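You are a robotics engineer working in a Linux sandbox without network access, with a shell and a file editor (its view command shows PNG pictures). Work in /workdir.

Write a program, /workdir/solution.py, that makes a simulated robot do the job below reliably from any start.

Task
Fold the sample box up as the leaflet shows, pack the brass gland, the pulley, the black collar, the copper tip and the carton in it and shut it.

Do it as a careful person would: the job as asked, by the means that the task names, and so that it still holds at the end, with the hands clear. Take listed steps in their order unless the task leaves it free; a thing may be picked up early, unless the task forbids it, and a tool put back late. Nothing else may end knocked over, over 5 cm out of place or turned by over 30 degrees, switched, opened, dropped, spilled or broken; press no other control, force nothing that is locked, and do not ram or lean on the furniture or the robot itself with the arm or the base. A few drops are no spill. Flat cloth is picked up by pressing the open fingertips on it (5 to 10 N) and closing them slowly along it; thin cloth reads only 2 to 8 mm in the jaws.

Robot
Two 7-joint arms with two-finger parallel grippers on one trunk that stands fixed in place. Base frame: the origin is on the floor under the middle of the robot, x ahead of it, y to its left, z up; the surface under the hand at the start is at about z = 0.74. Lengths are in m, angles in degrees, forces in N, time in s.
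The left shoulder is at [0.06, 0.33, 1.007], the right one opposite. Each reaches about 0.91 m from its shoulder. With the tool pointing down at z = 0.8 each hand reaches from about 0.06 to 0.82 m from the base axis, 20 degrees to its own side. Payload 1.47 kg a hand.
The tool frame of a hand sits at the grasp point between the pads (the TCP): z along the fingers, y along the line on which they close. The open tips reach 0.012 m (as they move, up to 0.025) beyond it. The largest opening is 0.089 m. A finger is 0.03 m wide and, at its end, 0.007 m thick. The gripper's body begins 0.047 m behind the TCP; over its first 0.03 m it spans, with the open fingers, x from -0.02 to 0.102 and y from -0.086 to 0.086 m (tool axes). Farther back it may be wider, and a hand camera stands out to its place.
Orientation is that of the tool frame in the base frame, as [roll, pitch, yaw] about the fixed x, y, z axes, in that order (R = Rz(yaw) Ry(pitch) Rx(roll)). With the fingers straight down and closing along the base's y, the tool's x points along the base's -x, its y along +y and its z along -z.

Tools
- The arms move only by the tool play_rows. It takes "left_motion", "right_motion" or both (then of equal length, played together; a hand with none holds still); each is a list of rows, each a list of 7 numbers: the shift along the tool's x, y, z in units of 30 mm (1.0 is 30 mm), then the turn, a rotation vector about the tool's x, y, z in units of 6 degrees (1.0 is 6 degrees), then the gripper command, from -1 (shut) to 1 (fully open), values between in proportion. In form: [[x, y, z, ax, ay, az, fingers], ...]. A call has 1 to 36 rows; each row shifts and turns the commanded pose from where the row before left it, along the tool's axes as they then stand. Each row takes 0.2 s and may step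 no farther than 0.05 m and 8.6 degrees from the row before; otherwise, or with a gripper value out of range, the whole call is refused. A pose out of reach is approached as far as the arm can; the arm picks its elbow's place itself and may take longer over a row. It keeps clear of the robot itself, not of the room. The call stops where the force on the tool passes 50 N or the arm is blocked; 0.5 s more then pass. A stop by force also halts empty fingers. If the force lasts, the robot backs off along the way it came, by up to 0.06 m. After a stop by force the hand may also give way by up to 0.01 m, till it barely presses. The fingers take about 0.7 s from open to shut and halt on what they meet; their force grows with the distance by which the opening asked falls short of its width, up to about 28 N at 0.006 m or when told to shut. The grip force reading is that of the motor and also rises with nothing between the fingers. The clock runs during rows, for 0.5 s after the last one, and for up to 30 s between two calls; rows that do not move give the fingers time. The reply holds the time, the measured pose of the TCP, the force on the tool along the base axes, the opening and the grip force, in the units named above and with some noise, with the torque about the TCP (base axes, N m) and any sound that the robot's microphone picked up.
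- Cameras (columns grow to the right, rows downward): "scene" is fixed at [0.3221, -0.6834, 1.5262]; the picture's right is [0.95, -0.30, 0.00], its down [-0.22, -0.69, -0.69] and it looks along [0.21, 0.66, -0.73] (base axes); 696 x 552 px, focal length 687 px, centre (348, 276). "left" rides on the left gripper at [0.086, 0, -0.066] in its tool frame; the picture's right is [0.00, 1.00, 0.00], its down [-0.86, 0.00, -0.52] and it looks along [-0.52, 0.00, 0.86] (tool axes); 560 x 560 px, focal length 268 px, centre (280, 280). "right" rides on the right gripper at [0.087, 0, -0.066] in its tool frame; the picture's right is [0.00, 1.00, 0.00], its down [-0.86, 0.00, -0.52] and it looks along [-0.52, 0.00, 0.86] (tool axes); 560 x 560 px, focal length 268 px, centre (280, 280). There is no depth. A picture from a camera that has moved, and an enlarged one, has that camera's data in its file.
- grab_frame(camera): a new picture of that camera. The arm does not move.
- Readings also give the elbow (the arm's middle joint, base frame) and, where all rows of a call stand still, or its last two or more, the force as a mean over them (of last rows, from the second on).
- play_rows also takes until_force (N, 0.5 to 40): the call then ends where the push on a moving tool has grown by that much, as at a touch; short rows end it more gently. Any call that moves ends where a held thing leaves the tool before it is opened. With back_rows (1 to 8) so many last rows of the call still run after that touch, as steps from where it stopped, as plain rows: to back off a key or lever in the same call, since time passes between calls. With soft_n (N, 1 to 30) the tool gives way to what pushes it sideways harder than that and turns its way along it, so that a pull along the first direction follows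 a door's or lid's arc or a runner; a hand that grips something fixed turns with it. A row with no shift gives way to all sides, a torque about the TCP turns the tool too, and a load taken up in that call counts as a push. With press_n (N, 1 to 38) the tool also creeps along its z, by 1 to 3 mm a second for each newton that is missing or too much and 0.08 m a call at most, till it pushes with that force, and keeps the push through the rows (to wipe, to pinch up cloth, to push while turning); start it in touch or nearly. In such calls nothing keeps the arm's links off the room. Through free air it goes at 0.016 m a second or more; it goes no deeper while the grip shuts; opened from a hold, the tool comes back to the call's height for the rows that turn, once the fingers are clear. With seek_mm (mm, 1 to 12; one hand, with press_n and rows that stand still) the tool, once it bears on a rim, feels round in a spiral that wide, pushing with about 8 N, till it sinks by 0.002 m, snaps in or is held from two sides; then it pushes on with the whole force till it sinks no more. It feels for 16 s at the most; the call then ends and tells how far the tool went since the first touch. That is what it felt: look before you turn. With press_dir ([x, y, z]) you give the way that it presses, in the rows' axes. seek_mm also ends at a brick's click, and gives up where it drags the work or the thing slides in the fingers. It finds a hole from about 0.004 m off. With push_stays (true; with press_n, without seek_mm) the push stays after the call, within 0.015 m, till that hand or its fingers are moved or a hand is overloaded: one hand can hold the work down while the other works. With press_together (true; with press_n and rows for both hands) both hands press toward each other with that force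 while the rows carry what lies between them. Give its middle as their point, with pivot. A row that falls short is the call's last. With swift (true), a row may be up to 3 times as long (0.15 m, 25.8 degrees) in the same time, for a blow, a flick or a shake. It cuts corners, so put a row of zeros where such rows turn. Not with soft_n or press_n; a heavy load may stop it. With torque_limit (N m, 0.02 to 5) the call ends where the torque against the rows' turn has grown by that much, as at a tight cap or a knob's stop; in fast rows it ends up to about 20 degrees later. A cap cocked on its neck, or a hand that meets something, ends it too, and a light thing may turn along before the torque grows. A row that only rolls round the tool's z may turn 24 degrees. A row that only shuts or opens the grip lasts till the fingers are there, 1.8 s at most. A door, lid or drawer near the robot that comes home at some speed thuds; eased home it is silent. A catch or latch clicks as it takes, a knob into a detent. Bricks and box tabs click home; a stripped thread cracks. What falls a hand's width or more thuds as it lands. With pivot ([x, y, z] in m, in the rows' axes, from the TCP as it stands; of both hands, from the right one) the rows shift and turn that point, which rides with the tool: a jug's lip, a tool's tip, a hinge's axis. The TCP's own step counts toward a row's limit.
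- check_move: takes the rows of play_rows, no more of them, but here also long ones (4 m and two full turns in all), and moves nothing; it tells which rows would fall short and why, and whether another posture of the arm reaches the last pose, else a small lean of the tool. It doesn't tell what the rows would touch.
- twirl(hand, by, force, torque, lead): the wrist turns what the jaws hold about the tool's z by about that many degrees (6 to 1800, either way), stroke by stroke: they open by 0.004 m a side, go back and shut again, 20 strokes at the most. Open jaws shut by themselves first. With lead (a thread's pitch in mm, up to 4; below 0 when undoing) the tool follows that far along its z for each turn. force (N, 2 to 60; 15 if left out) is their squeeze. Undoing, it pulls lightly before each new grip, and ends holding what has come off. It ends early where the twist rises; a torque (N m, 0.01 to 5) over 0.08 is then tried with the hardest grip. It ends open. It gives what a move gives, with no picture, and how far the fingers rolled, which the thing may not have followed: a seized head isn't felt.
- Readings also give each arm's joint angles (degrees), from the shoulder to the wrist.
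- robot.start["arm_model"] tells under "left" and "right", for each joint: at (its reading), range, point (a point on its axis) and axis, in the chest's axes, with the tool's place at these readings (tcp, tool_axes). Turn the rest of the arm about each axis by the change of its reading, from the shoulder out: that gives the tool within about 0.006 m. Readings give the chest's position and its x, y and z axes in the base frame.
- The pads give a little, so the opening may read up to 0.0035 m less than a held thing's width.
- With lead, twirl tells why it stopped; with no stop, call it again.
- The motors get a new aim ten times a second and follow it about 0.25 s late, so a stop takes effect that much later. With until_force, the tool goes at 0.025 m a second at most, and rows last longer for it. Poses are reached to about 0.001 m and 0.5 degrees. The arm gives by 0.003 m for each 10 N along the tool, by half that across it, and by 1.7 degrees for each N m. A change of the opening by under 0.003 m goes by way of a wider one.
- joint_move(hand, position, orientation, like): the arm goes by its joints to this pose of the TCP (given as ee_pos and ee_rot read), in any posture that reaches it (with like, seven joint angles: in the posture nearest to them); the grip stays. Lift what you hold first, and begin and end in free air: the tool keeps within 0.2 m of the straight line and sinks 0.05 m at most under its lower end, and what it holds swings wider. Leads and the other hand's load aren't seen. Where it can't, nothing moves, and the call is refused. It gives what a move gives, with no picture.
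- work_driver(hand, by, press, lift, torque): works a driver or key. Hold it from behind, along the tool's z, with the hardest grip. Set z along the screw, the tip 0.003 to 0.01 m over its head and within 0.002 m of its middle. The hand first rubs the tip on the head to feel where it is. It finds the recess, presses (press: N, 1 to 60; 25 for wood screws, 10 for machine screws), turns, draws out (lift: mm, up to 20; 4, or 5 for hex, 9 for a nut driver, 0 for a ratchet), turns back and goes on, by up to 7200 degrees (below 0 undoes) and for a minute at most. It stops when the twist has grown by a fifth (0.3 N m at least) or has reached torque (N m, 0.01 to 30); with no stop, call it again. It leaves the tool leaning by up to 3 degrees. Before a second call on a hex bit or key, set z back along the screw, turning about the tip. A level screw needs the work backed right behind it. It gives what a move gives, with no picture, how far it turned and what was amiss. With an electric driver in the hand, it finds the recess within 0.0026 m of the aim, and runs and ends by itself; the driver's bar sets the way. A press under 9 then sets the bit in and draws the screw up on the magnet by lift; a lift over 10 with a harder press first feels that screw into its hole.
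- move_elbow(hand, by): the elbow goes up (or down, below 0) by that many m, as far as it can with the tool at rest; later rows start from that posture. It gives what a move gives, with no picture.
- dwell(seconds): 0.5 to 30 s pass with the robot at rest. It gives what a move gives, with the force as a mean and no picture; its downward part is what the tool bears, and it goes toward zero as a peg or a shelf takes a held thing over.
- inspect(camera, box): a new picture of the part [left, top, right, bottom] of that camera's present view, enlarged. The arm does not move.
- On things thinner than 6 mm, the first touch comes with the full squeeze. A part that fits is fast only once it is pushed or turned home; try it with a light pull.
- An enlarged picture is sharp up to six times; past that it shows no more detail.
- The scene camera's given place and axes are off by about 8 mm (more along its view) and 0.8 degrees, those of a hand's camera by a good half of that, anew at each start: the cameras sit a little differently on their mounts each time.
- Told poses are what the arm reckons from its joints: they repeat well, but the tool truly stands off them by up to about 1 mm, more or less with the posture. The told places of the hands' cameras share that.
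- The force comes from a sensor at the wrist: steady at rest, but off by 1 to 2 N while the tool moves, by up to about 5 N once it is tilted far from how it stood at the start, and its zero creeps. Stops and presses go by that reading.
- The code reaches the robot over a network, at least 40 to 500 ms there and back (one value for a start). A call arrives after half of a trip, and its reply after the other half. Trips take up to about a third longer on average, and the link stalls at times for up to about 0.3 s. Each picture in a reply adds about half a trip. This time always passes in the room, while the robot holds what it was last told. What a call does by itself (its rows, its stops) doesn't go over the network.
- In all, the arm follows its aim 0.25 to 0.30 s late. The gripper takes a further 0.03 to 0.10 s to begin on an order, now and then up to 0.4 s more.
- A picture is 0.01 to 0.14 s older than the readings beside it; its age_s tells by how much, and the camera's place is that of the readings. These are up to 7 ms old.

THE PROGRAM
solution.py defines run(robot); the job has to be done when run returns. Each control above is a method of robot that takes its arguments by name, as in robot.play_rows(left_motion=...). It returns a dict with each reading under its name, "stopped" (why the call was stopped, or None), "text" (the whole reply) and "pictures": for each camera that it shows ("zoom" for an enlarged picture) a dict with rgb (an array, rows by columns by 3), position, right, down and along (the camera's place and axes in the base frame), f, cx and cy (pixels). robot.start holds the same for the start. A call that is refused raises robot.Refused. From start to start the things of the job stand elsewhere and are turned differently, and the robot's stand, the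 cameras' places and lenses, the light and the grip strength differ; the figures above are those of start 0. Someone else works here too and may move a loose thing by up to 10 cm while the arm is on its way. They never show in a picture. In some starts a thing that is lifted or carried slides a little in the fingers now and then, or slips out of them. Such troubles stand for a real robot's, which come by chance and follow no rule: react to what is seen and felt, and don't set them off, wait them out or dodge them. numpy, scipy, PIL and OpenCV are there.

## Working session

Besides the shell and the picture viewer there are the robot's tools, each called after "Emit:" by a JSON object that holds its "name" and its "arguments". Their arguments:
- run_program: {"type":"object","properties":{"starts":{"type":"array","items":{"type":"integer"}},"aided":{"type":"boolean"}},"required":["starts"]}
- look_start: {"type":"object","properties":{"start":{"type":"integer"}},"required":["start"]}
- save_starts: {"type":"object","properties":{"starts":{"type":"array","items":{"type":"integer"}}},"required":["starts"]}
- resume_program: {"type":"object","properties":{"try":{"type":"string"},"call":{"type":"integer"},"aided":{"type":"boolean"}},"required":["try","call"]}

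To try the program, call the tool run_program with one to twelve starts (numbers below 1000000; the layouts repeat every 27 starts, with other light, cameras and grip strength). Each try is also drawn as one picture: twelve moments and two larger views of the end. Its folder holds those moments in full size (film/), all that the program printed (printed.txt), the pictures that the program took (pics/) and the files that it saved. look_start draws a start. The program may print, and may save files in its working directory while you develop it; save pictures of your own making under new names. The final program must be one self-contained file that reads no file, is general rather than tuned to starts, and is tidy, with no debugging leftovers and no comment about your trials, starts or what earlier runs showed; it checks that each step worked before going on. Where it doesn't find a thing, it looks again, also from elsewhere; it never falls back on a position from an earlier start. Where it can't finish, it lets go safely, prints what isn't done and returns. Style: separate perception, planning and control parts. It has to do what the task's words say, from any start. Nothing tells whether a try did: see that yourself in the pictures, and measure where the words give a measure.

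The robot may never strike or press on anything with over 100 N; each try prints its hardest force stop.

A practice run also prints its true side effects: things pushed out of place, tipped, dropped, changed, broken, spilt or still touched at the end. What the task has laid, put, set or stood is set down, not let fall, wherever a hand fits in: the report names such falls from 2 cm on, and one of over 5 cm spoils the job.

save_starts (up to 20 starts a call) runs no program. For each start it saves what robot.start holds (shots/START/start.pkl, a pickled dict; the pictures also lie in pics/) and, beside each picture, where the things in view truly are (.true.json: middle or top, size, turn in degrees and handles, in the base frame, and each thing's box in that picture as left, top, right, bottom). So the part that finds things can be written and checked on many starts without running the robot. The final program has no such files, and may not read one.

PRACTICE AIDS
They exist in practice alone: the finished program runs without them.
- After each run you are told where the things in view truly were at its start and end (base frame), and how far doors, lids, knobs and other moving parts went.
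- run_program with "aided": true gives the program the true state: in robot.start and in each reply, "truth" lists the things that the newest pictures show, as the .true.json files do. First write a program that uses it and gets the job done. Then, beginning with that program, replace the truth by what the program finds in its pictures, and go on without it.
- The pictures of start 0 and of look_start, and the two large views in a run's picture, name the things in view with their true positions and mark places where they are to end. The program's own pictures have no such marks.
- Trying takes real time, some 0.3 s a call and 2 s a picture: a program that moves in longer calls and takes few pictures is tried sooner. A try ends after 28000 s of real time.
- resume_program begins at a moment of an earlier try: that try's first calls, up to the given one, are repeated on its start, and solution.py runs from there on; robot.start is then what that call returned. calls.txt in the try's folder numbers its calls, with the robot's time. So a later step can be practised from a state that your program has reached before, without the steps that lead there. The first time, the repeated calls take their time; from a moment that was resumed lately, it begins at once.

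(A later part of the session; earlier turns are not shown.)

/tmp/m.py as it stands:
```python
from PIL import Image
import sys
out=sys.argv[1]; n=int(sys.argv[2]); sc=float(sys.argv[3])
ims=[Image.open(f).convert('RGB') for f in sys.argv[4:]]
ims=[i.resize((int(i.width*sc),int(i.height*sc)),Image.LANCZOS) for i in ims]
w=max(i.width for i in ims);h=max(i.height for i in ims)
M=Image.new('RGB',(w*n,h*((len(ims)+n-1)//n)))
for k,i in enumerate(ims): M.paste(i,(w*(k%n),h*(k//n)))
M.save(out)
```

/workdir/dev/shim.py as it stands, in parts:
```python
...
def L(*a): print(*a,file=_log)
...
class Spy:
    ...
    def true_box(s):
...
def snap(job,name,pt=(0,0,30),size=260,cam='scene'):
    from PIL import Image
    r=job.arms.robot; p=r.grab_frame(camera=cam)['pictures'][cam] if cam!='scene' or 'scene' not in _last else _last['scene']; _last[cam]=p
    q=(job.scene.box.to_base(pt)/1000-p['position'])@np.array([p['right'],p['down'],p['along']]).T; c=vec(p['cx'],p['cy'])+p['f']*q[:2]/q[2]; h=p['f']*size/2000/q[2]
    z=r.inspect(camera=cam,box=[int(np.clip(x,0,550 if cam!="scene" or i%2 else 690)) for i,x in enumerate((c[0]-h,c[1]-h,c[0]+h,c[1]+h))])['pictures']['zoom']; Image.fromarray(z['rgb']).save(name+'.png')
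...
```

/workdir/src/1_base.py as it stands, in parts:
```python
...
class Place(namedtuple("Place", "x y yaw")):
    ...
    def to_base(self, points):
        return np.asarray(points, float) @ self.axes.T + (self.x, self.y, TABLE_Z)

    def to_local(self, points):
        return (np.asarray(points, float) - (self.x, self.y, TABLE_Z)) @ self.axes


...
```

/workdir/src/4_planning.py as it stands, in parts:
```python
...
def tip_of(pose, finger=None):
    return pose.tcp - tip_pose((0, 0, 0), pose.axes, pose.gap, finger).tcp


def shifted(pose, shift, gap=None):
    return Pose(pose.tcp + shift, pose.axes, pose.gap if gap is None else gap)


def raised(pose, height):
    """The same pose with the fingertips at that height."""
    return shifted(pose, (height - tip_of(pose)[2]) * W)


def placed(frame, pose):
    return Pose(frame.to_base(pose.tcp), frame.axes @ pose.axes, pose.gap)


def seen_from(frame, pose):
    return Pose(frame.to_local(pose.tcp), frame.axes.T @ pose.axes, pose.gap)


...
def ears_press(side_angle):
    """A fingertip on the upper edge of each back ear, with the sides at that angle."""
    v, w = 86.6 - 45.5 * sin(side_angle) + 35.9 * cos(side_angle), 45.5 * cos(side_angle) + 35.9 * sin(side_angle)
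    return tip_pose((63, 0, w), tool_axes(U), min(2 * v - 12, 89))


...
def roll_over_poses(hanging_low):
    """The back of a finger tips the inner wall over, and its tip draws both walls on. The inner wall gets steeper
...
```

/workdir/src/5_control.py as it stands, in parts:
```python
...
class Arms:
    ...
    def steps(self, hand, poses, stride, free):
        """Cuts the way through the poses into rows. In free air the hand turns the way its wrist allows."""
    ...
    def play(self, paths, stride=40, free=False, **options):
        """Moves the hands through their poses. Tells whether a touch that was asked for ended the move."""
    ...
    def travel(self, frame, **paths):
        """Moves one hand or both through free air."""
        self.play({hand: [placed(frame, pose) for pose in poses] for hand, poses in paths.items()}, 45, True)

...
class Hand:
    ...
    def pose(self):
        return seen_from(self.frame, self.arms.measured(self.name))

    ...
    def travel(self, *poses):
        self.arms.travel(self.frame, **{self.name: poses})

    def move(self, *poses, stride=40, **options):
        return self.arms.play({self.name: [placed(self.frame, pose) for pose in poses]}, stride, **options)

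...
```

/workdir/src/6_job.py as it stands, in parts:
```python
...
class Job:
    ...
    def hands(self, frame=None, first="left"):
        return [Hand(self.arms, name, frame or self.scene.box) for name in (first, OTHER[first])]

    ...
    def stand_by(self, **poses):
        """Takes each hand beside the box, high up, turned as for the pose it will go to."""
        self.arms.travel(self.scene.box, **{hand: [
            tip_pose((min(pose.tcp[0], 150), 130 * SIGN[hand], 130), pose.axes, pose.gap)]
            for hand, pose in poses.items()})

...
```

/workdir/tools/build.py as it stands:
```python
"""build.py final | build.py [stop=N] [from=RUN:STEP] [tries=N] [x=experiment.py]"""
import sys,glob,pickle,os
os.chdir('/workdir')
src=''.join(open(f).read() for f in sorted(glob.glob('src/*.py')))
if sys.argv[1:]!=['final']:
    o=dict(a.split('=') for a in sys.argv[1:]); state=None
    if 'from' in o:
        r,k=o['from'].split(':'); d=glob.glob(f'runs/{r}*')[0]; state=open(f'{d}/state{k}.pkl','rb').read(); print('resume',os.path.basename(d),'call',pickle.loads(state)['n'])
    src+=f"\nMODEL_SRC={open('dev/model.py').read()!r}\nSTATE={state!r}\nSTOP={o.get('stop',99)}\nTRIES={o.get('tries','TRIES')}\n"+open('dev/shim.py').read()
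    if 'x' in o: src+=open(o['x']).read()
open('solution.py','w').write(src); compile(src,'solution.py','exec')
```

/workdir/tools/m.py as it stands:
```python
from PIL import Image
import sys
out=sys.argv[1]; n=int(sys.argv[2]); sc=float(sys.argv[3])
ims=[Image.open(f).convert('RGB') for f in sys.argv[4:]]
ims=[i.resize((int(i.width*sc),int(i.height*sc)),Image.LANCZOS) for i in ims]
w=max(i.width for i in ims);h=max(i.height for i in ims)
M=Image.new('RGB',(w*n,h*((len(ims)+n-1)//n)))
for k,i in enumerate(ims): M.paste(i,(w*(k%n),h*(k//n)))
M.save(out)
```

```bash
cd /workdir; awk '/^## 8 /,0' runs/104_start26/log.txt | cut -c1-230 | awk '/^## 9 /{p=0} /^## 8 |^## 1[12] /{p=1} p'
```

```text
## 8 pull the box nearer (resume at call 208)
209 432s L(31,148,135)g88.0 R(29,-151,134)g86.0    box(-1,-1;-0.0)  
210 433s R(28,-152,200)g86.0    box(-1,-1;-0.0)  
211 437s R(-94,-288,319)g60.0    box(-1,-1;0.2)  
212 438s move_elbow right [-55.6, -7.0, 55.6, 102.6, 5.9, 81.0, -1.3] 
213 440s joint_move right [4.0, -3.6, -0.1, 102.6, -0.1, 80.6, 3.7] 
214 443s L(-0,300,128)g88.0    box(-1,-1;0.2)  
215 446s R(-67,-6,81)g41.2    box(-1,-1;-0.0)  
216 448s R(-66,-0,22)g41.2    box(-1,-1;-0.0)  
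217 449s R(-66,-0,20)g9.6    box(-0,-1;0.2)  
218 453s R(-66,-1,21)g9.6    box(0,-1;0.0)  
219 455s R(-67,-1,22)g39.6   wt=84 box(-1,-1;0.0)  
220 456s R(-67,-13,81)g39.6    box(-1,-1;0.0)  
221 459s L(184,131,135)g88.0 R(-66,-126,134)g39.6    box(-1,-1;0.0)  
222 464s L(130,150,167)g88.0 R(130,-150,168)g87.6    box(-1,-1;0.0)  
   FIT True a [0.9] [412.7 199.1   0.1] {}  box(-2,-0;-0.1)
## 11 fold the right wing (resume at call 269)
270 569s L(150,130,129)g0.0 R(150,-130,130)g62.4    box(-0,0;-0.3)  
271 570s R(189,-96,150)g62.0    box(-0,0;-0.3)  
272 572s L(155,44,98)g0.0    box(-0,0;-0.3)  
   MOVED sample box [ 8.  0. 30.] tilt 25
273 575s L(190,44,7)g0.0    box(8,0;-0.4 tilt25)  
274 577s L(189,44,3)g0.0 F(3,4,25)  P24  box(8,0;-0.3 tilt27)  
275 579s R(190,-96,37)g62.4    box(8,0;-0.3 tilt27)  
276 582s R(190,-95,5)g62.4 touch   box(8,0;-0.3 tilt27)  
277 584s R(190,-96,5)g62.4 F(0,1,2)    box(8,0;-0.3 tilt27)  
278 585s R(189,-92,5)g62.4 F(-2,-0,2) touch   box(8,0;-0.3 tilt27)  
279 587s R(191,-85,4)g66.8 F(-6,-13,6)  P13  box(8,0;-0.3 tilt27)  
280 589s R(191,-85,9)g65.6 F(-2,-12,-1)  P13 rlw=7 box(8,0;-0.3 tilt27)  
281 591s R(192,-81,18)g66.4 F(-3,-14,1)  P13 rlw=22 box(9,0;-0.1 tilt27)  
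282 592s R(192,-72,31)g66.4 F(-3,-11,6)  P13 rlw=48 box(9,0;-0.1 tilt27)  
283 594s R(192,-60,40)g65.2 F(-2,-7,8)  P13 rlw=72 box(9,0;-0.1 tilt27)  !!CLEAR 5
284 596s R(189,-92,35)g62.4   rlw=34 box(9,0;-0.1 tilt27)  
285 597s R(190,-93,13)g62.4    box(9,-1;-0.1 tilt27)  
286 601s R(192,-50,28)g26.4 F(-0,-2,3)   rlw=131 box(9,-1;-0.1 tilt27)  
287 603s R(195,-33,13)g28.4 F(-6,-12,16)  P25 rlw=172 box(9,-1;-0.1 tilt27)  
288 605s R(191,-88,25)g26.0   rlw=91 box(9,-1;-0.1 tilt27)  
289 607s R(191,-88,149)g26.0    box(9,-1;-0.1 tilt27)  
   MOVED sample box [ -9.   0. -32.] tilt 0
290 610s L(151,43,89)g0.0    box(-0,-1;-0.1)  
291 612s L(151,43,89)g0.0    box(-0,-1;-0.1)  
292 614s L(20,0,55)g0.0    box(-0,-1;0.0)  
293 616s L(21,0,9)g0.0    box(-0,-1;0.0)  
294 619s L(20,130,136)g0.0 R(190,-129,150)g26.0    box(-0,-1;-0.3)  
295 622s L(130,150,168)g88.4 R(130,-149,167)g88.4    box(-0,-1;-0.1)  
   FIT True a [0.86] [411.6 197.9   0.7] {'back wall': 27, 'left wing': 91, 'right wing': 92}  box(-1,0;-0.5)
## 12 fold the flap (resume at call 297)
298 630s L(150,130,130)g60.4 R(136,-130,130)g0.0    box(-1,0;-0.5)  
299 632s L(255,-0,150)g60.4    box(-1,0;-0.7)  
300 634s R(124,-16,147)g0.0    box(-1,0;-0.5)  right hand out of reach, approached as far as the arm can: row 3 (row 3: the arm would meet the other arm; short by 0.015 m and 0.0 degrees) 
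PRINT fold the flap: the right hand does not reach a pose
301 636s L(254,0,151)g60.4    box(-1,0;-0.5)  
302 638s R(123,-15,150)g0.0    box(-1,0;-0.5)  
303 640s L(255,131,150)g60.4 R(123,-131,150)g0.0    box(-1,0;-0.7)  
304 646s L(130,150,168)g88.4 R(129,-150,168)g88.0    box(-1,0;-0.5)  
   FIT True a [0.88] [411.2 197.9   0.7] {'back wall': 26, 'left wing': 91, 'right wing': 92, 'flap': 25}  box(-0,0;-0.5)
307 654s L(151,130,130)g59.6 R(136,-130,130)g0.0    box(-0,0;-0.5)  
308 656s L(255,-0,149)g59.6    box(-0,0;-0.7)  
309 658s R(122,-3,71)g0.0    box(-0,0;-0.5)  
   MOVED sample box [ 7.  0. 30.] tilt 25
310 661s R(145,-1,12)g0.0    box(7,0;-0.5 tilt25)  
311 663s R(145,-2,9)g0.0 F(-3,2,27)  P25 bw=26 box(8,0;-0.5 tilt27)  
312 664s L(258,-0,80)g59.6    box(8,0;-0.5 tilt27)  
313 666s L(253,0,11)g59.6    box(8,0;-0.5 tilt27)  
314 669s L(219,1,30)g27.2    box(8,0;-0.5 tilt27)  
315 672s L(254,1,22)g27.2    box(8,0;-0.5 tilt27)  
316 674s L(253,0,150)g27.2    box(8,0;-0.5 tilt27)  
   MOVED sample box [ -8.  -1. -31.] tilt 0
317 677s R(120,-7,58)g0.0    box(-0,-1;-0.5)  
318 678s R(120,-6,85)g0.0    box(-0,-1;-0.5)  
319 680s R(20,0,55)g0.0    box(-0,-1;-0.4)  
320 682s R(20,-0,8)g0.0    box(-0,-1;-0.4)  
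321 684s L(253,130,150)g27.2 R(20,-130,135)g0.0    box(-0,-1;-0.7)  
322 690s L(131,150,168)g88.4 R(130,-150,167)g87.6    box(-0,-1;-0.5)  
   FIT True a [0.86] [410.6 196.7   0.7] {'back wall': 26, 'left wing': 91, 'right wing': 92, 'flap': 27}  box(0,0;-0.6)
PRINT fold the flap: the flap stands at 27 degrees only
325 693s L(132,151,168)g88.4    box(0,0;-0.6)  
326 695s R(131,-149,167)g87.6    box(0,0;-0.6)  
327 696s L(132,151,168)g88.4 R(131,-149,167)g87.6    box(0,0;-0.6)  
328 697s L(130,150,168)g88.4 R(129,-150,167)g87.6    box(0,0;-0.6)  
   FIT True a [0.84] [410.7 196.7   0.7] {'back wall': 26, 'left wing': 91, 'right wing': 92, 'flap': 31}  box(0,0;-0.5)
331 706s L(150,130,130)g60.4 R(136,-130,130)g0.0    box(0,0;-0.5)  
332 708s L(255,-0,149)g60.4    box(0,0;-0.7)  
333 710s R(121,-1,71)g0.0    box(0,0;-0.5)  
   MOVED sample box [ 6.  0. 29.] tilt 24
334 712s R(145,0,11)g0.0    box(6,0;-0.5 tilt24)  
335 715s R(144,-1,9)g0.0 F(-2,3,26)  P25  box(7,0;-0.5 tilt26)  
336 716s L(257,-0,80)g60.4    box(7,0;-0.5 tilt26)  
337 717s L(251,-0,13)g60.4    box(7,0;-0.5 tilt26)  
338 720s L(218,1,30)g25.6    box(7,0;-0.5 tilt26)  
339 723s L(253,0,21)g25.6    box(7,0;-0.5 tilt26)  
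340 724s L(253,0,150)g25.6    box(7,0;-0.5 tilt26)  
   MOVED sample box [ -8.  -2. -31.] tilt 0
341 728s R(119,-6,58)g0.0    box(-1,-2;-0.5)  
342 729s R(119,-6,85)g0.0    box(-1,-2;-0.5)  
343 731s R(20,-0,55)g0.0    box(-1,-2;-0.4)  
344 733s R(21,-1,9)g0.0    box(-1,-2;-0.4)  
345 736s L(253,130,149)g25.6 R(20,-131,135)g0.0    box(-1,-2;-0.7)  
346 741s L(130,150,168)g87.6 R(131,-150,168)g88.0    box(-1,-2;-0.5)  
   FIT True a [0.88] [409.8 194.9   0.7] {'back wall': 26, 'left wing': 91, 'right wing': 92, 'flap': 29}  box(0,0;-0.5)
PRINT fold the flap: the flap stands at 29 degrees only
349 744s L(131,152,167)g87.6    box(0,0;-0.5)  
350 746s R(132,-148,168)g88.0    box(0,0;-0.5)  
351 747s L(131,152,167)g87.6 R(132,-148,168)g88.0    box(0,0;-0.5)  
352 748s L(130,150,167)g87.6 R(130,-150,167)g88.0    box(0,0;-0.5)  
   FIT True a [0.87] [409.8 194.8   0.7] {'back wall': 25, 'left wing': 91, 'right wing': 92, 'flap': 26}  box(0,0;-0.5)
PRINT FAILED at 12 fold the flap
355 752s L(130,150,167)g87.6    box(0,0;-0.5)  
356 753s R(130,-150,167)g88.0    box(0,0;-0.5)  
357 754s L(130,150,167)g87.6 R(130,-150,167)g88.0    box(0,0;-0.5)  
358 758s L(-68,206,178)g59.6 R(-78,-593,177)g60.0 J[19,-41,-30,152,-20,66,5]    box(0,0;-0.5)  
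```

```bash
cd /workdir; awk '/^## 7 /,/^## 8 /' runs/104_start24/log.txt | cut -c1-230; awk '/^## 18 /,/^## 19 /' runs/104_start24/log.txt | cut -c1-200 | head -24
```

```text
## 7 lock the front wall (resume at call 162)
163 326s L(63,130,130)g88.1 R(-173,-130,130)g46.1    box(-1,1;-0.1)  
164 328s R(-168,-15,110)g46.1    box(-1,1;-0.1)  
165 330s L(63,0,59)g88.1    box(-1,1;-0.1)  
166 338s L(64,0,39)g70.8 F(-1,1,4)   rbe=92 ls=86 rs=78 box(-1,-0;-0.1)  
167 339s R(-169,-15,54)g46.1 J[19,16,39,130,-35,36,175]    box(-1,-0;-0.1)  
168 343s R(-74,-15,45)g46.3 F(-1,-1,6) J[74,22,-24,126,-30,21,169]   wt=17 iw=77 fw=83 box(-1,-0;-0.1)  
169 348s R(-51,-10,56)g4.8 F(-2,-0,6) stopped in row 18 (right hand): the force on the tool passed its limit at 57 N (the readin  iw=75 fw=91 rfe=100 lbe=106 rbe=105 lfe=109 ls=89 box(12,2;-1.1)  
170 351s R(-52,-11,66)g75.6   iw=47 wt=7 fw=56 rfe=93 lfe=93 rs=76 ls=76 rbe=94 lbe=95 box(80,5;3.8)  !!CLEAR 1
171 352s R(-64,-22,117)g75.6   fw=50 iw=45 box(80,5;4.0)  !!CLEAR 1
PRINT lock the front wall: stopped in row 18 (right hand): the force on the tool passed its limit at 57 N (the readings are from after the stop); the commanded pose is now the measured one
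172 354s L(62,-1,151)g70.8    box(80,5;4.0)  !!CLEAR 5
173 355s R(-64,-21,149)g75.6    box(80,5;4.0)  
174 356s L(62,131,151)g70.3 R(-64,-127,149)g75.6    box(80,5;4.0)  
175 362s L(30,150,128)g88.1 R(30,-150,126)g85.7    box(80,5;4.0)  
   FIT True a [0.0, 0.91] [590.4  83.4   4.1] {'left side': 78, 'right side': 77, 'front wall': 36, 'inner wall': 42}  box(-0,1;0.0)
178 368s L(30,150,126)g88.1 R(30,-149,126)g85.7    box(-0,1;0.0)  
   FIT True a [0.92] [590.7  82.8   4.2] {'left side': 77, 'right side': 77, 'front wall': 50, 'inner wall': 12}  box(-1,1;-0.0)
181 376s L(63,130,130)g88.1 R(-174,-130,131)g47.5    box(-1,1;-0.1)  
182 378s R(-168,-14,110)g47.5    box(-1,1;-0.1)  
183 380s L(63,-0,59)g88.1    box(-1,1;-0.0)  
184 383s L(63,-0,37)g70.3 F(0,-0,3)   rs=88 ls=88 box(-1,0;-0.0)  
185 385s R(-168,-15,54)g47.5    box(-1,0;-0.2)  
186 389s R(-74,-14,44)g48.0 F(-0,0,4)   wt=15 iw=79 fw=85 box(-1,0;-0.3)  
187 394s R(-64,-13,24)g11.5 F(-3,-2,13)   wt=47 iw=126 fw=91 rfe=90 lfe=90 rs=90 box(0,1;-0.3)  
188 396s R(-65,-14,23)g9.1 F(-3,-2,11)   wt=56 iw=123 box(0,1;-0.3)  
189 397s R(-65,-14,22)g9.1 F(-3,-2,11)   wt=58 iw=121 box(0,1;-0.3)  
190 398s L(63,-0,66)g70.1    box(0,1;-0.1)  
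191 400s L(28,110,85)g0.0   ls=90 box(1,1;-0.2)  
192 402s L(-62,60,60)g0.0    box(0,1;-0.2)  
193 404s L(-66,61,51)g0.0 F(4,-1,33)  P30 wt=61 iw=118 box(0,1;-0.2 tilt1)  
194 406s R(-66,-13,22)g9.6   wt=81 iw=99 box(0,2;-0.0 tilt1)  heard: click, click 
195 407s R(-65,-13,22)g13.2   wt=86 iw=94 box(0,2;-0.0 tilt3)  
196 409s L(-63,60,58)g0.0   fw=89 box(-1,2;0.5)  
197 410s L(-63,60,84)g0.0    box(-1,2;0.5)  
198 412s R(-65,-15,30)g76.1    box(-1,2;0.5)  
199 413s R(-67,-29,82)g76.1    box(-1,2;0.5)  
200 415s L(-63,116,135)g0.0 R(-67,-127,135)g76.1    box(-1,2;0.5)  
201 421s L(30,150,128)g88.3 R(30,-150,126)g85.9 J[9,38,22,81,-15,64,-61]    box(-1,2;0.5)  
   FIT True a [1.0] [591.8  84.3   4.5] {'left side': 90, 'right side': 90, 'front wall': 90, 'inner wall': 94}  box(-1,1;0.2)
## 8 pull the box nearer (resume at call 203)
## 18 pack the copper tip (resume at call 416)
417 855s L(-67,319,179)g60.5    box(-1,1;-0.4)  
418 856s R(-69,-482,178)g60.0    box(-1,1;-0.4)  
419 859s R(153,-209,75)g52.1    box(-1,1;-0.2)  
   SPOT copper tip True [ 562.5 -126.7   -0. ] n60 a0.92 err [ 1.5 -0.7 -0. ] tilt 0
   MOVED copper tip [53. -8.  0.] tilt 0
421 861s R(154,-209,55)g52.1    box(-1,1;-0.2)  
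422 863s R(155,-209,12)g52.1    box(-1,1;-0.2)  
423 865s R(154,-209,10)g0.0    box(-1,1;-0.2)  
PRINT pack the copper tip: the copper tip is not in the fingers
424 866s L(-67,319,179)g60.5    box(-1,1;-0.2)  
425 868s R(155,-209,150)g0.0    box(-1,1;-0.2)  
426 869s L(-67,319,179)g60.5 R(154,-209,149)g0.0    box(-1,1;-0.2)  
427 873s L(46,115,167)g88.3 R(45,-115,167)g88.3    box(-1,1;-0.2)  
   FIT True a [0.92] [408.   81.6   0.2] {'back wall': 25, 'left wing': 89, 'right wing': 88, 'flap': 51}  box(-1,0;-0.2)
430 878s L(-68,318,179)g60.5    box(-1,0;-0.4)  
431 880s R(46,-115,167)g88.3    box(-1,0;-0.4)  
432 884s R(154,-209,75)g52.3    box(-1,0;-0.2)  
   SPOT copper tip True [ 615.5 -134.1    0. ] n51 a0.91 err [ 1.5 -0.1  0. ] tilt 0
434 886s R(153,-209,151)g52.3    box(-1,0;-0.2)  
435 887s R(207,-216,75)g52.3    box(-1,0;-0.2)  
   SPOT copper tip True [ 615.5 -134.1    0. ] n60 a0.92 err [ 1.5 -0.1  0. ] tilt 0
437 889s R(207,-216,55)g52.3    box(-1,0;-0.2)  
438 891s R(207,-217,10)g52.3    box(-1,0;-0.2)  
```

```bash
cd /workdir; awk '/^## 4 /,/^## 7 /' runs/104_start24/log.txt | cut -c1-170; for f in runs/09[6-9]_*/log.txt runs/10[04]_*/log.txt; do echo $(basename $(dirname $f)) $(awk '/^## 7 /,/^## 8 /' $f | sed -n 4,5p | cut -d' ' -f3- | cut -c1-110); done
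```

```text
## 4 fold the right ears in (resume at call 101)
102 198s L(1,130,131)g0.0 R(0,-130,131)g48.5    box(-1,1;-0.1)  
103 200s L(0,50,7)g0.0    box(-1,1;-0.1)  
104 202s L(-2,51,3)g0.0 F(-0,1,25)  P21  box(-1,1;-0.1)  
105 205s R(-116,-145,16)g48.5    box(-1,1;-0.1)  
106 208s R(-47,-87,25)g7.7 F(-4,0,1)   rfe=172 rs=80 box(-1,1;0.1)  
107 209s R(-47,-87,25)g7.7 F(-4,-0,3)    box(-1,1;0.1)  
108 211s R(-46,-91,78)g30.5   rfe=95 rs=72 box(-1,1;0.1)  
109 213s R(117,-145,16)g47.5    box(-1,1;0.1)  
110 216s R(47,-88,26)g7.7 F(3,1,0)   rbe=172 rs=80 box(-1,1;0.1)  
111 218s R(47,-88,26)g7.7 F(3,1,0)    box(-1,1;0.1)  
112 219s R(46,-91,78)g29.5   rbe=95 rs=72 box(-1,1;-0.1)  
113 220s L(-1,50,7)g0.0    box(-1,1;-0.1)  
114 222s L(-0,51,85)g0.0    box(-1,1;-0.1)  
115 224s L(-0,125,135)g0.0 R(46,-126,135)g29.5    box(-1,1;-0.1)  
116 228s L(30,149,127)g87.6 R(29,-150,128)g88.1    box(-1,1;0.1)  
   FIT True a [0.89] [512.1  79.4  -0.3] {'left side': 77, 'right side': 73}  box(-0,1;0.1)
## 5 fold the left ears in (resume at call 118)
119 234s L(-0,130,130)g48.5 R(-1,-130,130)g0.0    box(-0,1;0.0)  
120 236s R(0,-49,7)g0.0    box(-0,1;0.0)  
121 238s R(-2,-51,3)g0.0 F(3,2,22)  P21  box(-0,1;0.0)  
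122 240s L(-118,145,16)g48.5    box(-0,1;0.0)  
123 243s L(-47,89,26)g7.7 F(-2,1,0)   lfe=172 ls=80 box(-0,1;0.0)  
124 245s L(-47,89,26)g7.7 F(-4,2,2)    box(-0,1;0.0)  
125 246s L(-46,92,78)g29.5   lfe=95 ls=76 box(-0,1;0.0)  
126 248s L(117,145,16)g47.5    box(-0,1;0.0)  
127 252s L(46,89,26)g7.9   lbe=172 ls=80 box(-0,1;0.0)  
128 253s L(46,89,26)g7.9 F(-1,2,1)    box(-0,1;0.0)  
129 255s L(46,91,79)g29.5   lbe=96 ls=75 box(-0,1;0.0)  
130 256s R(-1,-51,4)g0.0    box(-1,1;0.0)  
131 258s R(-1,-51,85)g0.0    box(-1,1;0.0)  
132 259s L(46,126,135)g29.5 R(-1,-125,135)g0.0    box(-1,1;0.0)  
133 263s L(30,151,128)g87.6 R(30,-150,127)g87.6    box(-1,1;0.1)  
   FIT True a [0.91] [511.7  78.5  -0.3] {'left side': 76, 'right side': 73}  box(-1,1;0.1)
## 6 raise the front wall (resume at call 135)
136 270s L(42,130,130)g0.0 R(-142,-130,130)g59.5    box(-1,1;0.1)  
137 272s R(-140,1,109)g59.5    box(-1,1;0.1)  
138 274s L(40,40,8)g0.0    box(-1,1;0.1)  
139 276s L(36,41,3)g0.0 F(9,-3,30)  P32  box(-2,1;0.3)  
140 278s R(-141,-0,36)g59.5    box(-2,1;0.3)  
141 280s R(-141,1,4)g59.5 touch   box(-2,1;0.1)  
142 282s R(-140,0,4)g60.0 F(-0,0,2)    box(-2,1;0.1)  
143 283s R(-138,0,4)g60.0 F(-1,-0,2) touch   box(-2,1;0.1)  
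144 285s R(-134,0,4)g62.4 F(-12,-1,5)  P13  box(-2,1;0.1)  
145 286s R(-133,0,13)g62.4 F(-13,-1,1)  P13 iw=5 wt=5 box(-2,1;0.1)  
146 288s R(-129,-0,25)g62.4 F(-13,-2,3)  P13 iw=12 wt=12 box(-2,1;0.3)  
147 289s R(-119,0,37)g62.4 F(-12,-4,7)  P13 iw=29 wt=18 box(-2,1;0.1)  
148 291s R(-105,-0,46)g61.7 F(-7,-4,9)  P13 iw=54 wt=16 box(-2,1;0.1)  
149 292s R(-139,-1,43)g59.5   iw=24 wt=5 box(-2,1;0.1)  
150 293s R(-138,-14,14)g59.5    box(-2,1;0.1)  
151 295s R(-101,-14,43)g51.1 F(-4,0,2)   iw=58 wt=17 fw=8 box(-2,1;0.1)  
152 297s R(-124,-14,30)g2.9 F(-4,1,1)   iw=68 wt=14 fw=2 box(-2,1;0.1)  
153 298s R(-124,-14,30)g2.9 F(-5,1,1)    box(-2,1;0.3)  
154 304s R(-109,-14,62)g3.1 F(-7,-2,6)   iw=35 wt=7 fw=44 box(-2,1;0.3)  
155 307s R(-108,-14,63)g30.0   fw=37 box(-3,1;0.3)  
156 308s R(-111,-14,99)g30.0    box(-3,1;0.3)  
157 309s L(35,41,5)g0.0 F(-2,1,5)    box(-3,1;0.3)  
158 311s L(35,41,85)g0.0    box(-3,1;0.3)  
159 312s L(34,124,135)g0.0 R(-110,-130,134)g30.0    box(-3,1;0.3)  
160 318s L(30,150,128)g88.1 R(30,-149,128)g88.1    box(-3,1;0.3)  
   FIT True a [0.93] [509.6  79.1   0.1] {'left side': 76, 'right side': 73, 'front wall': 38, 'inner wall': 34}  box(-1,1;-0.1)
## 7 lock the front wall (resume at call 162)
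096_start27 L(63,-0,60)g87.7 box(0,0;0.1) L(64,-0,37)g69.4 F(0,-0,4) ls=90 rs=88 box(0,-1;-0.0)
096_start28 L(63,-0,60)g87.9 box(2,-1;-0.4) L(64,-0,38)g69.7 F(-0,-1,3) ls=87 rs=88 box(2,-0;-0.4)
096_start29
096_start30 L(63,0,60)g88.1 box(-1,-1;-0.2) L(64,-0,37)g68.6 F(0,-0,3) rbe=93 rs=88 ls=88 box(-1,0;0.0)
096_start31 L(63,-0,60)g88.5 box(1,-0;0.1) L(63,0,37)g68.0 F(0,-0,3) rbe=93 ls=89 rs=89 box(1,-0;0.1)
096_start32 L(63,0,59)g88.0 box(2,1;-0.1) L(64,0,37)g68.8 F(1,0,3) lbe=93 ls=89 rs=88 box(2,-0;-0.1)
096_start33 L(63,0,59)g88.0 box(-0,0;-0.1) L(63,-0,38)g68.5 F(0,-0,3) rbe=92 rs=88 ls=88 box(-0,0;-0.1)
096_start34 L(63,-0,60)g88.4 box(1,1;-0.1) L(63,-0,37)g69.2 F(1,-0,3) rbe=94 ls=91 rs=88 box(1,-2;-0.2)
097_start29 L(62,-0,59)g88.3 box(-1,0;-0.2) L(63,0,38)g70.3 F(0,-1,3) ls=87 rs=86 box(-1,0;-0.2)
097_start33 L(63,-1,59)g88.0 box(-1,0;-0.1) L(63,-1,37)g68.5 F(0,0,3) rbe=92 ls=88 rs=88 box(-1,-1;0.1)
097_start35 L(63,-0,59)g88.0 box(2,1;0.1) L(64,-0,39)g68.4 F(1,0,3) rbe=92 rs=88 ls=86 box(2,1;0.1)
097_start36 L(63,0,60)g87.6 box(1,0;-0.2) L(64,-0,36)g68.0 F(-1,1,3) lbe=93 ls=91 rs=90 box(1,-1;-0.2)
097_start37 L(63,0,59)g87.7 box(0,0;0.3) L(64,-0,37)g68.6 F(-0,-0,3) lbe=92 rs=88 ls=89 box(0,0;0.3)
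097_start38 L(63,-0,59)g87.5 box(2,0;-0.3) L(63,-1,38)g69.5 F(0,-0,3) rbe=92 lbe=92 rs=87 ls=86 box(2,0;-0.3)
097_start39 L(63,-1,60)g87.6 box(0,-1;0.0) L(64,-1,38)g69.3 F(0,-0,3) rs=89 ls=88 box(0,0;-0.1)
097_start40 L(63,0,60)g87.6 box(1,1;-0.2) L(63,-1,38)g69.9 F(-0,-1,3) lbe=92 ls=88 rs=87 box(1,1;-0.4)
098_start30 L(63,-0,60)g87.4 box(-1,-1;0.3) L(63,-0,37)g68.3 F(-0,0,3) lbe=93 rbe=93 ls=90 rs=89 box(-1,-1;0.3)
098_start36 L(63,0,60)g88.4 box(1,0;-0.1) L(63,-0,38)g70.0 F(-0,0,3) ls=88 rs=87 box(1,0;0.0)
098_start41 L(63,-0,59)g87.6 box(-2,-1;0.2) L(64,-1,39)g70.0 F(-0,-0,3) rbe=92 rs=89 ls=87 box(-2,1;0.3)
098_start42 L(63,-0,60)g88.1 box(0,1;-0.0) L(63,-1,37)g67.7 F(0,0,3) rbe=92 ls=90 rs=88 lfe=93 box(0,-1;0.1)
098_start43 L(63,-0,59)g88.0 box(1,0;0.2) L(63,-0,37)g68.5 F(-0,-0,3) ls=90 rs=89 box(1,-1;0.2)
098_start44 L(63,-0,59)g88.0 box(-0,-2;0.0) L(64,0,38)g68.4 F(-0,0,3) rbe=94 rs=89 ls=89 box(-0,0;0.1)
099_start30
099_start35
099_start39
099_start41
099_start44
100_start45 L(63,0,59)g88.4 box(1,-1;-0.2) L(64,-1,38)g68.7 F(0,0,3) ls=89 rs=88 box(1,0;0.0)
100_start46 R(63,-300,319)g60.0 box(1,1;-0.1) move_elbow right [-45.8, -5.1, 47.2, 102.2, 3.7, 81.3, 0.6]
100_start54 L(63,0,60)g88.4 box(0,0;-0.1) L(64,-0,38)g69.6 F(-1,0,3) ls=89 rs=87 box(0,0;-0.2)
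100_start55 L(63,-1,59)g88.1 box(0,-2;0.2) L(63,-0,37)g68.9 F(0,0,3) rs=90 ls=89 box(0,-1;0.1)
100_start56 L(63,-0,60)g87.6 box(0,0;0.2) L(64,-0,37)g67.9 F(-1,0,3) ls=90 rs=89 box(0,0;-0.4)
100_start57 L(63,0,59)g88.1 box(1,-1;0.1) L(63,0,37)g67.2 F(0,0,3) ls=89 rs=90 box(1,-1;0.0)
100_start58 L(63,0,59)g87.6 box(-0,-1;0.1) L(64,-0,38)g69.3 F(0,-0,3) rbe=91 rs=88 ls=88 box(-0,0;0.2)
100_start71 L(63,0,59)g88.3 box(1,0;0.2) L(63,-0,38)g69.6 F(0,1,3) rs=88 ls=88 box(1,0;0.2)
104_start24 L(63,0,59)g88.1 box(-1,1;-0.1) L(64,0,39)g70.8 F(-1,1,4) rbe=92 ls=86 rs=78 box(-1,-0;-0.1)
104_start26 L(64,1,59)g87.6 box(-1,-0;-0.2) L(64,-1,39)g70.0 F(0,-0,4) lbe=93 rbe=93 ls=88 rs=86 box(-1,-1;-0.2)
```

```bash
cd /workdir; for f in runs/09[6-8]_*/log.txt runs/10[04]_*/log.txt; do echo -n "$(basename $(dirname $f)): "; awk '/^## 7 /,/^## 8 /' $f | sed -n 4,5p | awk '{printf "%s ", $2}' | awk '{printf "%d", $2-$1}'; echo -n " $(awk '/^## 6 /,/^## 7 /' $f | grep FIT | tail -1 | grep -o "'left side': [0-9]*, 'right side': [0-9]*" | tr -dc '0-9 ') | "; done; echo; sed -n 160,170p runs/104_start24/calls.txt; ls runs/104_start24/film; grep -n "def ears_press" -A5 src/4_planning.py
```

```text
096_start27: 3   76   74 | 096_start28: 3   74   76 | 096_start29:   | 096_start30: 8   74   75 | 096_start31: 8   74   73 | 096_start32: 7   76   74 | 096_start33: 8   74   74 | 096_start34: 8   78   74 | 097_start29: 8   74   73 | 097_start33: 7   75   73 | 097_start35: 7   72   74 | 097_start36: 8   76   75 | 097_start37: 8   75   75 | 097_start38: 2   75   76 | 097_start39: 8   73   75 | 097_start40: 7   75   74 | 098_start30: 8   75   75 | 098_start36: 8   75   74 | 098_start41: 3   73   78 | 098_start42: 7   75   73 | 098_start43: 8   76   74 | 098_start44: 3   74   79 | 100_start45: 7   74   75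 | 100_start46: 1   77   73 | 100_start54: 3   75   73 | 100_start55: 8   75   78 | 100_start56: 7   76   75 | 100_start57: 7   73   75 | 100_start58: 2   75   75 | 100_start71: 8   73   75 | 104_start24: 8   76   73 | 104_start26: 3   75   74 | 
160 318.2 s play_rows
161 318.4 s grab_frame
162 318.7 s grab_frame
163 326.0 s play_rows
164 327.5 s play_rows
165 329.5 s play_rows
166 337.6 s play_rows
167 338.9 s play_rows
168 343.3 s play_rows
169 347.9 s play_rows
170 350.6 s play_rows
00_0s.png
01_48s.png
02_85s.png
03_111s.png
04_162s.png
05_228s.png
06_326s.png
07_454s.png
08_629s.png
09_736s.png
10_861s.png
11_989s.png
154:def ears_press(side_angle):
155-    """A fingertip on the upper edge of each back ear, with the sides at that angle."""
156-    v, w = 86.6 - 45.5 * sin(side_angle) + 35.9 * cos(side_angle), 45.5 * cos(side_angle) + 35.9 * sin(side_angle)
157-    return tip_pose((63, 0, w), tool_axes(U), min(2 * v - 12, 89))
158-
159-
```

```bash
cd /workdir; cat > dev/exp.py <<'E'
def experiment(job):
    self=job
    holder, hand = self.hands()
    folds, holding = self.scene.folds, [ears_press(angle) for angle in (76, 80, 85, 90)]
    tipping, rolling = roll_over_poses(hanging_low=folds["wall top"] > 15)
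    self.stand_by(left=holding[0], right=tipping[0])
    hand.travel(raised(tipping[0], 110))
    holder.travel(raised(holding[0], 110), raised(holding[0], 60))
    a=job.arms
    way=a.steps('left',[placed(holder.frame,p) for p in holding],2.5,False)
    for i,p in enumerate(way):
        q=seen_from(holder.frame,p); L('way',i,tip_of(q),round(q.gap,1))
    for i,p in enumerate(way):
        a.play({'left':[p]},5)
        T=a.robot.T; L('    ',{k[11:]:t['now'] for k,t in T.items() if 'side' in k or 'back ear' in k})
        if i in (5,8,len(way)-1): snap(job,f'e{i}',(63,0,35),200,'left')
E
python3 tools/build.py from=104_start24:7 x=dev/exp.py
```

```text
resume 104_start24 call 162
```

Emit:
{"name": "resume_program", "arguments": {"try": "104_start24", "call": 162, "aided": true}}

```text
start 24: the program crashed; ended at 330 s after 4 calls; force stops 0; side effects: none; picture: runs/105_start24/film.png
truly, at the start (base frame, m): sample box middle [0.479, 0.084, 0.741], turned -94.0 degrees; brass gland middle [0.559, 0.3, 0.753], turned -44.0 degrees; sample box inside top [0.48, 0.084, 0.743], turned -94.0 degrees; pulley middle [0.472, 0.294, 0.75], turned -71.0 degrees; black collar middle [0.707, 0.25, 0.749], turned -16.0 degrees; copper tip middle [0.561, -0.126, 0.755], turned -62.0 degrees; carton middle [0.431, -0.266, 0.751], turned 39.0 degrees; sample box right side middle [0.472, -0.025, 0.741], turned to 0.0 degrees (shut 90.0, open 0.0); sample box right front ear middle [0.378, -0.019, 0.741], turned to -0.0 degrees (shut 90.0, open 0.0); sample box right back ear middle [0.563, -0.03, 0.741], turned to 0.0 degrees (shut 90.0, open 0.0); sample box left front ear middle [0.392, 0.199, 0.741], turned to -0.0 degrees (shut 90.0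, open 0.0); sample box left side middle [0.486, 0.193, 0.741], turned to 0.0 degrees (shut 90.0, open 0.0); sample box front wall middle [0.387, 0.09, 0.741], turned to -0.0 degrees (shut 90.0, open 0.0); sample box wall top middle [0.361, 0.092, 0.741], turned to -0.0 degrees (shut 90.0, open 0.0); sample box inner wall middle [0.336, 0.093, 0.741], turned to -0.0 degrees (shut 90.0, open 0.0); sample box right lid wing middle [0.653, -0.026, 0.741], turned to 0.0 degrees (shut 90.0, open 0.0)
truly, at the end (base frame, m): sample box middle [0.509, 0.08, 0.741], turned -90.0 degrees; brass gland middle [0.559, 0.3, 0.753], turned -44.0 degrees; sample box inside top [0.511, 0.08, 0.743], turned -90.0 degrees; pulley middle [0.472, 0.294, 0.75], turned -71.0 degrees; black collar middle [0.651, 0.31, 0.749], turned -16.0 degrees; copper tip middle [0.561, -0.126, 0.755], turned -62.0 degrees; carton middle [0.431, -0.266, 0.751], turned 39.0 degrees; sample box back wall middle [0.601, 0.08, 0.742], turned to 0.0 degrees (shut 90.0, open 0.0); sample box left back ear middle [0.573, 0.148, 0.77], turned to 94.9 degrees (shut 90.0, open 0.0); sample box right back ear middle [0.573, 0.011, 0.771], turned to 93.7 degrees (shut 90.0, open 0.0); sample box inner wall middle [0.394, 0.08, 0.795], turned to 34.2 degrees (shut 90.0, open 0.0); sample box left side middle [0.509, 0.173, 0.763], turned to 75.2 degrees (shut 90.0, open 0.0); sample box right side middle [0.509, -0.013, 0.763], turned to 72.2 degrees (shut 90.0, open 0.0); sample box wall top middle [0.402, 0.08, 0.771], turned to 6.2 degrees (shut 90.0, open 0.0); sample box lid middle [0.687, 0.081, 0.742], turned to -0.1 degrees (shut 90.0, open 0.0); sample box front wall middle [0.422, 0.08, 0.755], turned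 to 37.1 degrees (shut 90.0, open 0.0)
truly, parts that move: sample box right side turns from 90 (shut) to 0 (open) degrees: 0 at the start, 0 to 145.6 on the way, 72.2 at the end; sample box right front ear turns from 90 (shut) to 0 (open) degrees: -0 at the start, -23.7 to 172 on the way, 93.8 at the end; sample box right back ear turns from 90 (shut) to 0 (open) degrees: 0 at the start, -23.7 to 172 on the way, 93.7 at the end; sample box left front ear turns from 90 (shut) to 0 (open) degrees: -0 at the start, -23.9 to 172 on the way, 93.7 at the end; sample box left side turns from 90 (shut) to 0 (open) degrees: 0 at the start, 0 to 145.6 on the way, 75.2 at the end; sample box front wall turns from 90 (shut) to 0 (open) degrees: -0 at the start, -0.2 to 43.5 on the way, 37.1 at the end; sample box wall top turns from 90 (shut) to 0 (open) degrees: -0 at the start, -0 to 18.2 on the way, 6.2 at the end; sample box inner wall turns from 90 (shut) to 0 (open) degrees: -0 at the start, -0 to 68 on the way, 34.2 at the end
Traceback (most recent call last):
  File "solution.py", line 2050, in run
    if 'experiment' in globals(): return experiment(job)
                                         ~~~~~~~~~~^^^^^
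  File "solution.py", line 2082, in experiment
    T=a.robot.T; L('    ',{k[11:]:t['now'] for k,t in T.items() if 'side' in k or 'back ear' in k})
                                  ~^^^^^^^
KeyError: 'now'
```

```bash
cd /workdir; sed -i "s/if 'side' in k or 'back ear' in k/if 'now' in t and ('side' in k or 'back ear' in k)/; s/L('    ',{k\[11:\]:t/L('    ',{''.join(w[0] for w in k[11:].split()):t/" dev/exp.py; python3 tools/build.py from=104_start24:7 x=dev/exp.py
```

```text
resume 104_start24 call 162
```

Emit:
{"name": "resume_program", "arguments": {"try": "104_start24", "call": 162, "aided": true}}

```text
start 24: the program ran to its end; ended at 344 s after 16 calls; force stops 0; side effects: sample box right back ear is still touched; sample box left back ear is still touched; picture: runs/106_start24/film.png
truly, at the start (base frame, m): sample box middle [0.479, 0.084, 0.741], turned -94.0 degrees; brass gland middle [0.559, 0.3, 0.753], turned -44.0 degrees; sample box inside top [0.48, 0.084, 0.743], turned -94.0 degrees; pulley middle [0.472, 0.294, 0.75], turned -71.0 degrees; black collar middle [0.707, 0.25, 0.749], turned -16.0 degrees; copper tip middle [0.561, -0.126, 0.755], turned -62.0 degrees; carton middle [0.431, -0.266, 0.751], turned 39.0 degrees; sample box right side middle [0.472, -0.025, 0.741], turned to 0.0 degrees (shut 90.0, open 0.0); sample box right front ear middle [0.378, -0.019, 0.741], turned to -0.0 degrees (shut 90.0, open 0.0); sample box right back ear middle [0.563, -0.03, 0.741], turned to 0.0 degrees (shut 90.0, open 0.0); sample box left front ear middle [0.392, 0.199, 0.741], turned to -0.0 degrees (shut 90.0, open 0.0); sample box left side middle [0.486, 0.193, 0.741], turned to 0.0 degrees (shut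 90.0, open 0.0); sample box front wall middle [0.387, 0.09, 0.741], turned to -0.0 degrees (shut 90.0, open 0.0); sample box wall top middle [0.361, 0.092, 0.741], turned to -0.0 degrees (shut 90.0, open 0.0); sample box inner wall middle [0.336, 0.093, 0.741], turned to -0.0 degrees (shut 90.0, open 0.0); sample box right lid wing middle [0.653, -0.026, 0.741], turned to 0.0 degrees (shut 90.0, open 0.0)
truly, at the end (base frame, m): sample box middle [0.509, 0.079, 0.741], turned -90.0 degrees; brass gland middle [0.559, 0.3, 0.753], turned -44.0 degrees; sample box inside top [0.511, 0.079, 0.743], turned -90.0 degrees; pulley middle [0.472, 0.294, 0.75], turned -71.0 degrees; black collar middle [0.651, 0.31, 0.749], turned -16.0 degrees; copper tip middle [0.561, -0.126, 0.755], turned -62.0 degrees; carton middle [0.431, -0.266, 0.751], turned 39.0 degrees; sample box back wall middle [0.601, 0.079, 0.741], turned to 0.0 degrees (shut 90.0, open 0.0); sample box left back ear middle [0.573, 0.14, 0.764], turned to 94.7 degrees (shut 90.0, open 0.0); sample box right back ear middle [0.573, 0.017, 0.765], turned to 93.5 degrees (shut 90.0, open 0.0); sample box inner wall middle [0.394, 0.079, 0.795], turned to 34.2 degrees (shut 90.0, open 0.0); sample box left side middle [0.509, 0.166, 0.764], turned to 90.2 degrees (shut 90.0, open 0.0); sample box right side middle [0.509, -0.008, 0.764], turned to 88.1 degrees (shut 90.0, open 0.0); sample box wall top middle [0.402, 0.079, 0.771], turned to 6.2 degrees (shut 90.0, open 0.0); sample box lid middle [0.688, 0.079, 0.741], turned to -0.0 degrees (shut 90.0, open 0.0); sample box left front ear middle [0.445, 0.137, 0.764], turned to 93.7 degrees (shut 90.0, open 0.0)
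truly, parts that move: sample box right side turns from 90 (shut) to 0 (open) degrees: 0 at the start, 0 to 88.1 on the way, 88.1 at the end; sample box right front ear turns from 90 (shut) to 0 (open) degrees: -0 at the start, -0 to 93.8 on the way, 93.8 at the end; sample box right back ear turns from 90 (shut) to 0 (open) degrees: 0 at the start, 0 to 94 on the way, 93.5 at the end; sample box left front ear turns from 90 (shut) to 0 (open) degrees: -0 at the start, -0 to 93.7 on the way, 93.7 at the end; sample box left side turns from 90 (shut) to 0 (open) degrees: 0 at the start, 0 to 90.2 on the way, 90.2 at the end; sample box front wall turns from 90 (shut) to 0 (open) degrees: -0 at the start, -0 to 37.1 on the way, 37 at the end; sample box wall top turns from 90 (shut) to 0 (open) degrees: -0 at the start, -0 to 6.2 on the way, 6.2 at the end; sample box inner wall turns from 90 (shut) to 0 (open) degrees: -0 at the start, -0 to 34.2 on the way, 34.2 at the end
```

```bash
cd /workdir; cut -c1-150 runs/106_start24/log.txt; ls runs/106_start24; python3 tools/m.py /tmp/a.png 3 0.7 runs/106_start24/e*.png
```

```text
163 325s L(63,130,130)g88.1 R(-173,-130,130)g46.1 J[16,-17,34,148,0,39,139]   lbe=95 ls=75 iw=34 rfe=94 lfe=94 wt=6 fw=37 box(-1,1;-0.1)  
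164 327s R(-168,-15,110)g46.1    box(-1,1;-0.1)  
165 329s L(63,-0,60)g88.1   rbe=94 rs=72 box(-1,1;-0.1)  
way 0 [63.  -0.1 57.3] 88.0
way 1 [63.  -0.1 54.9] 88.0
way 2 [63.  -0.  52.6] 88.0
way 3 [63.  -0.  50.2] 88.0
way 4 [63.  -0.  47.8] 88.0
way 5 [63.   0.  45.4] 88.0
way 6 [63.   0.  43.3] 84.1
way 7 [63.   0.  39.7] 76.8
way 8 [63.   0.  35.9] 70.2
166 330s L(63,-0,57)g88.1    box(-1,1;-0.1)  
     {'rbe': 93.7, 'lbe': 94.9, 'rs': 72.2, 'ls': 75.2}
167 331s L(63,1,55)g88.1    box(-1,1;-0.1)  
     {'lbe': 94.9, 'rbe': 93.7, 'ls': 75.2, 'rs': 72.2}
168 332s L(63,1,53)g88.1    box(-1,1;-0.1)  
     {'lbe': 94.9, 'rbe': 93.7, 'ls': 75.2, 'rs': 72.2}
169 333s L(63,1,50)g88.1    box(-1,1;-0.1)  
     {'lbe': 94.9, 'rbe': 93.7, 'ls': 75.2, 'rs': 72.2}
170 334s L(63,1,48)g88.1   rs=74 box(-1,-0;-0.1)  
     {'lbe': 94.9, 'rbe': 93.6, 'ls': 75.2, 'rs': 73.7}
171 335s L(63,-0,47)g88.3 F(-0,0,3)   ls=77 box(-1,-0;-0.1)  
     {'lbe': 94.7, 'rbe': 93.5, 'ls': 76.7, 'rs': 74.8}
174 341s L(63,-0,44)g83.5 F(1,0,3)   ls=81 rs=78 box(-1,-0;-0.1)  
     {'lbe': 95.2, 'rbe': 94.0, 'ls': 80.7, 'rs': 78.3}
175 343s L(63,-0,41)g75.6 F(-0,0,3)   ls=85 rs=84 box(-1,-0;-0.1)  
     {'lbe': 95.1, 'rbe': 94.0, 'ls': 85.4, 'rs': 83.6}
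176 344s L(63,0,37)g70.1 F(-1,0,3)   ls=90 rs=88 box(-1,-0;-0.1)  
     {'lbe': 94.8, 'rbe': 93.6, 'ls': 89.7, 'rs': 87.9}
calls.txt
e5.png
e8.png
film
film.png
log.txt
pics
printed.txt
solution.py
```

View /tmp/a.png

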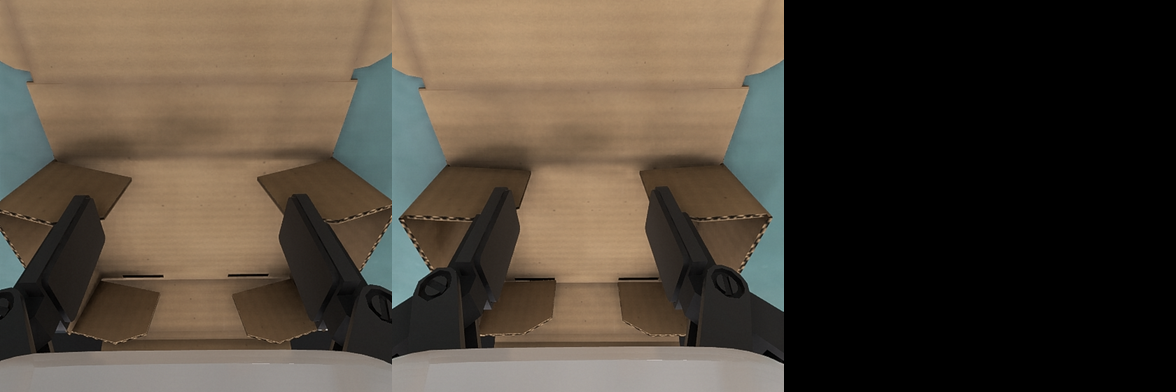

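```bash
cd /workdir; cat > dev/exp.py <<'E'
def experiment(job):
    self=job; a=job.arms
    holder, hand = self.hands()
    folds, holding = self.scene.folds, [ears_press(angle) for angle in (76, 80, 85, 90)]
    tipping, rolling = roll_over_poses(hanging_low=folds["wall top"] > 15)
    self.stand_by(left=holding[0], right=tipping[0])
    hand.travel(raised(tipping[0], 110))
    holder.travel(raised(holding[0], 110), raised(holding[0], 60))
    def lag(angles):
        P=[ears_press(x) for x in angles]; out=[P[0]]
        for p,q in zip(P,P[1:]): out+=[raised(p,tip_of(q)[2]),q]
        return out
    def halflag(angles,d):
        P=[ears_press(x) for x in angles]
        return [shifted(p,-d*W) for p in P[:-1]]+P[-1:]
    V_={'asis':holding,'lag':lag((76,79.5,83,86.5,90)),'low1.5':halflag((76,80,85,90),1.5),'low3':halflag((76,80,85,90),3)}
    res=[]
    for name,way in V_.items():
        for off in (0,1.5,3,-3):
            T=a.robot.T; tb=a.robot.true_box(); holder.frame=tb
            holder.travel(shifted(raised(holding[0],60),-off*V))  if False else holder.travel(shifted(raised(holding[0],60),off*V))
            T=a.robot.T; r0=T['sample box right side']['now'],T['sample box left side']['now']; t0=a.reply['time_s']
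            holder.move(*[shifted(p,off*V) for p in way],stride=2.5)
            T=a.robot.T; res.append((name,off,r0,'->',T['sample box right side']['now'],T['sample box left side']['now'],holder.force,round(holder.pose.gap,1),round(a.reply['time_s']-t0,1),tb.to_local(a.robot.true_box().to_base(np.zeros(3)))))
            holder.move(shifted(holder.aim,30*W))
    for r in res: L('RES',*r)
E
python3 tools/build.py from=104_start24:7 x=dev/exp.py
```

```text
resume 104_start24 call 162
```

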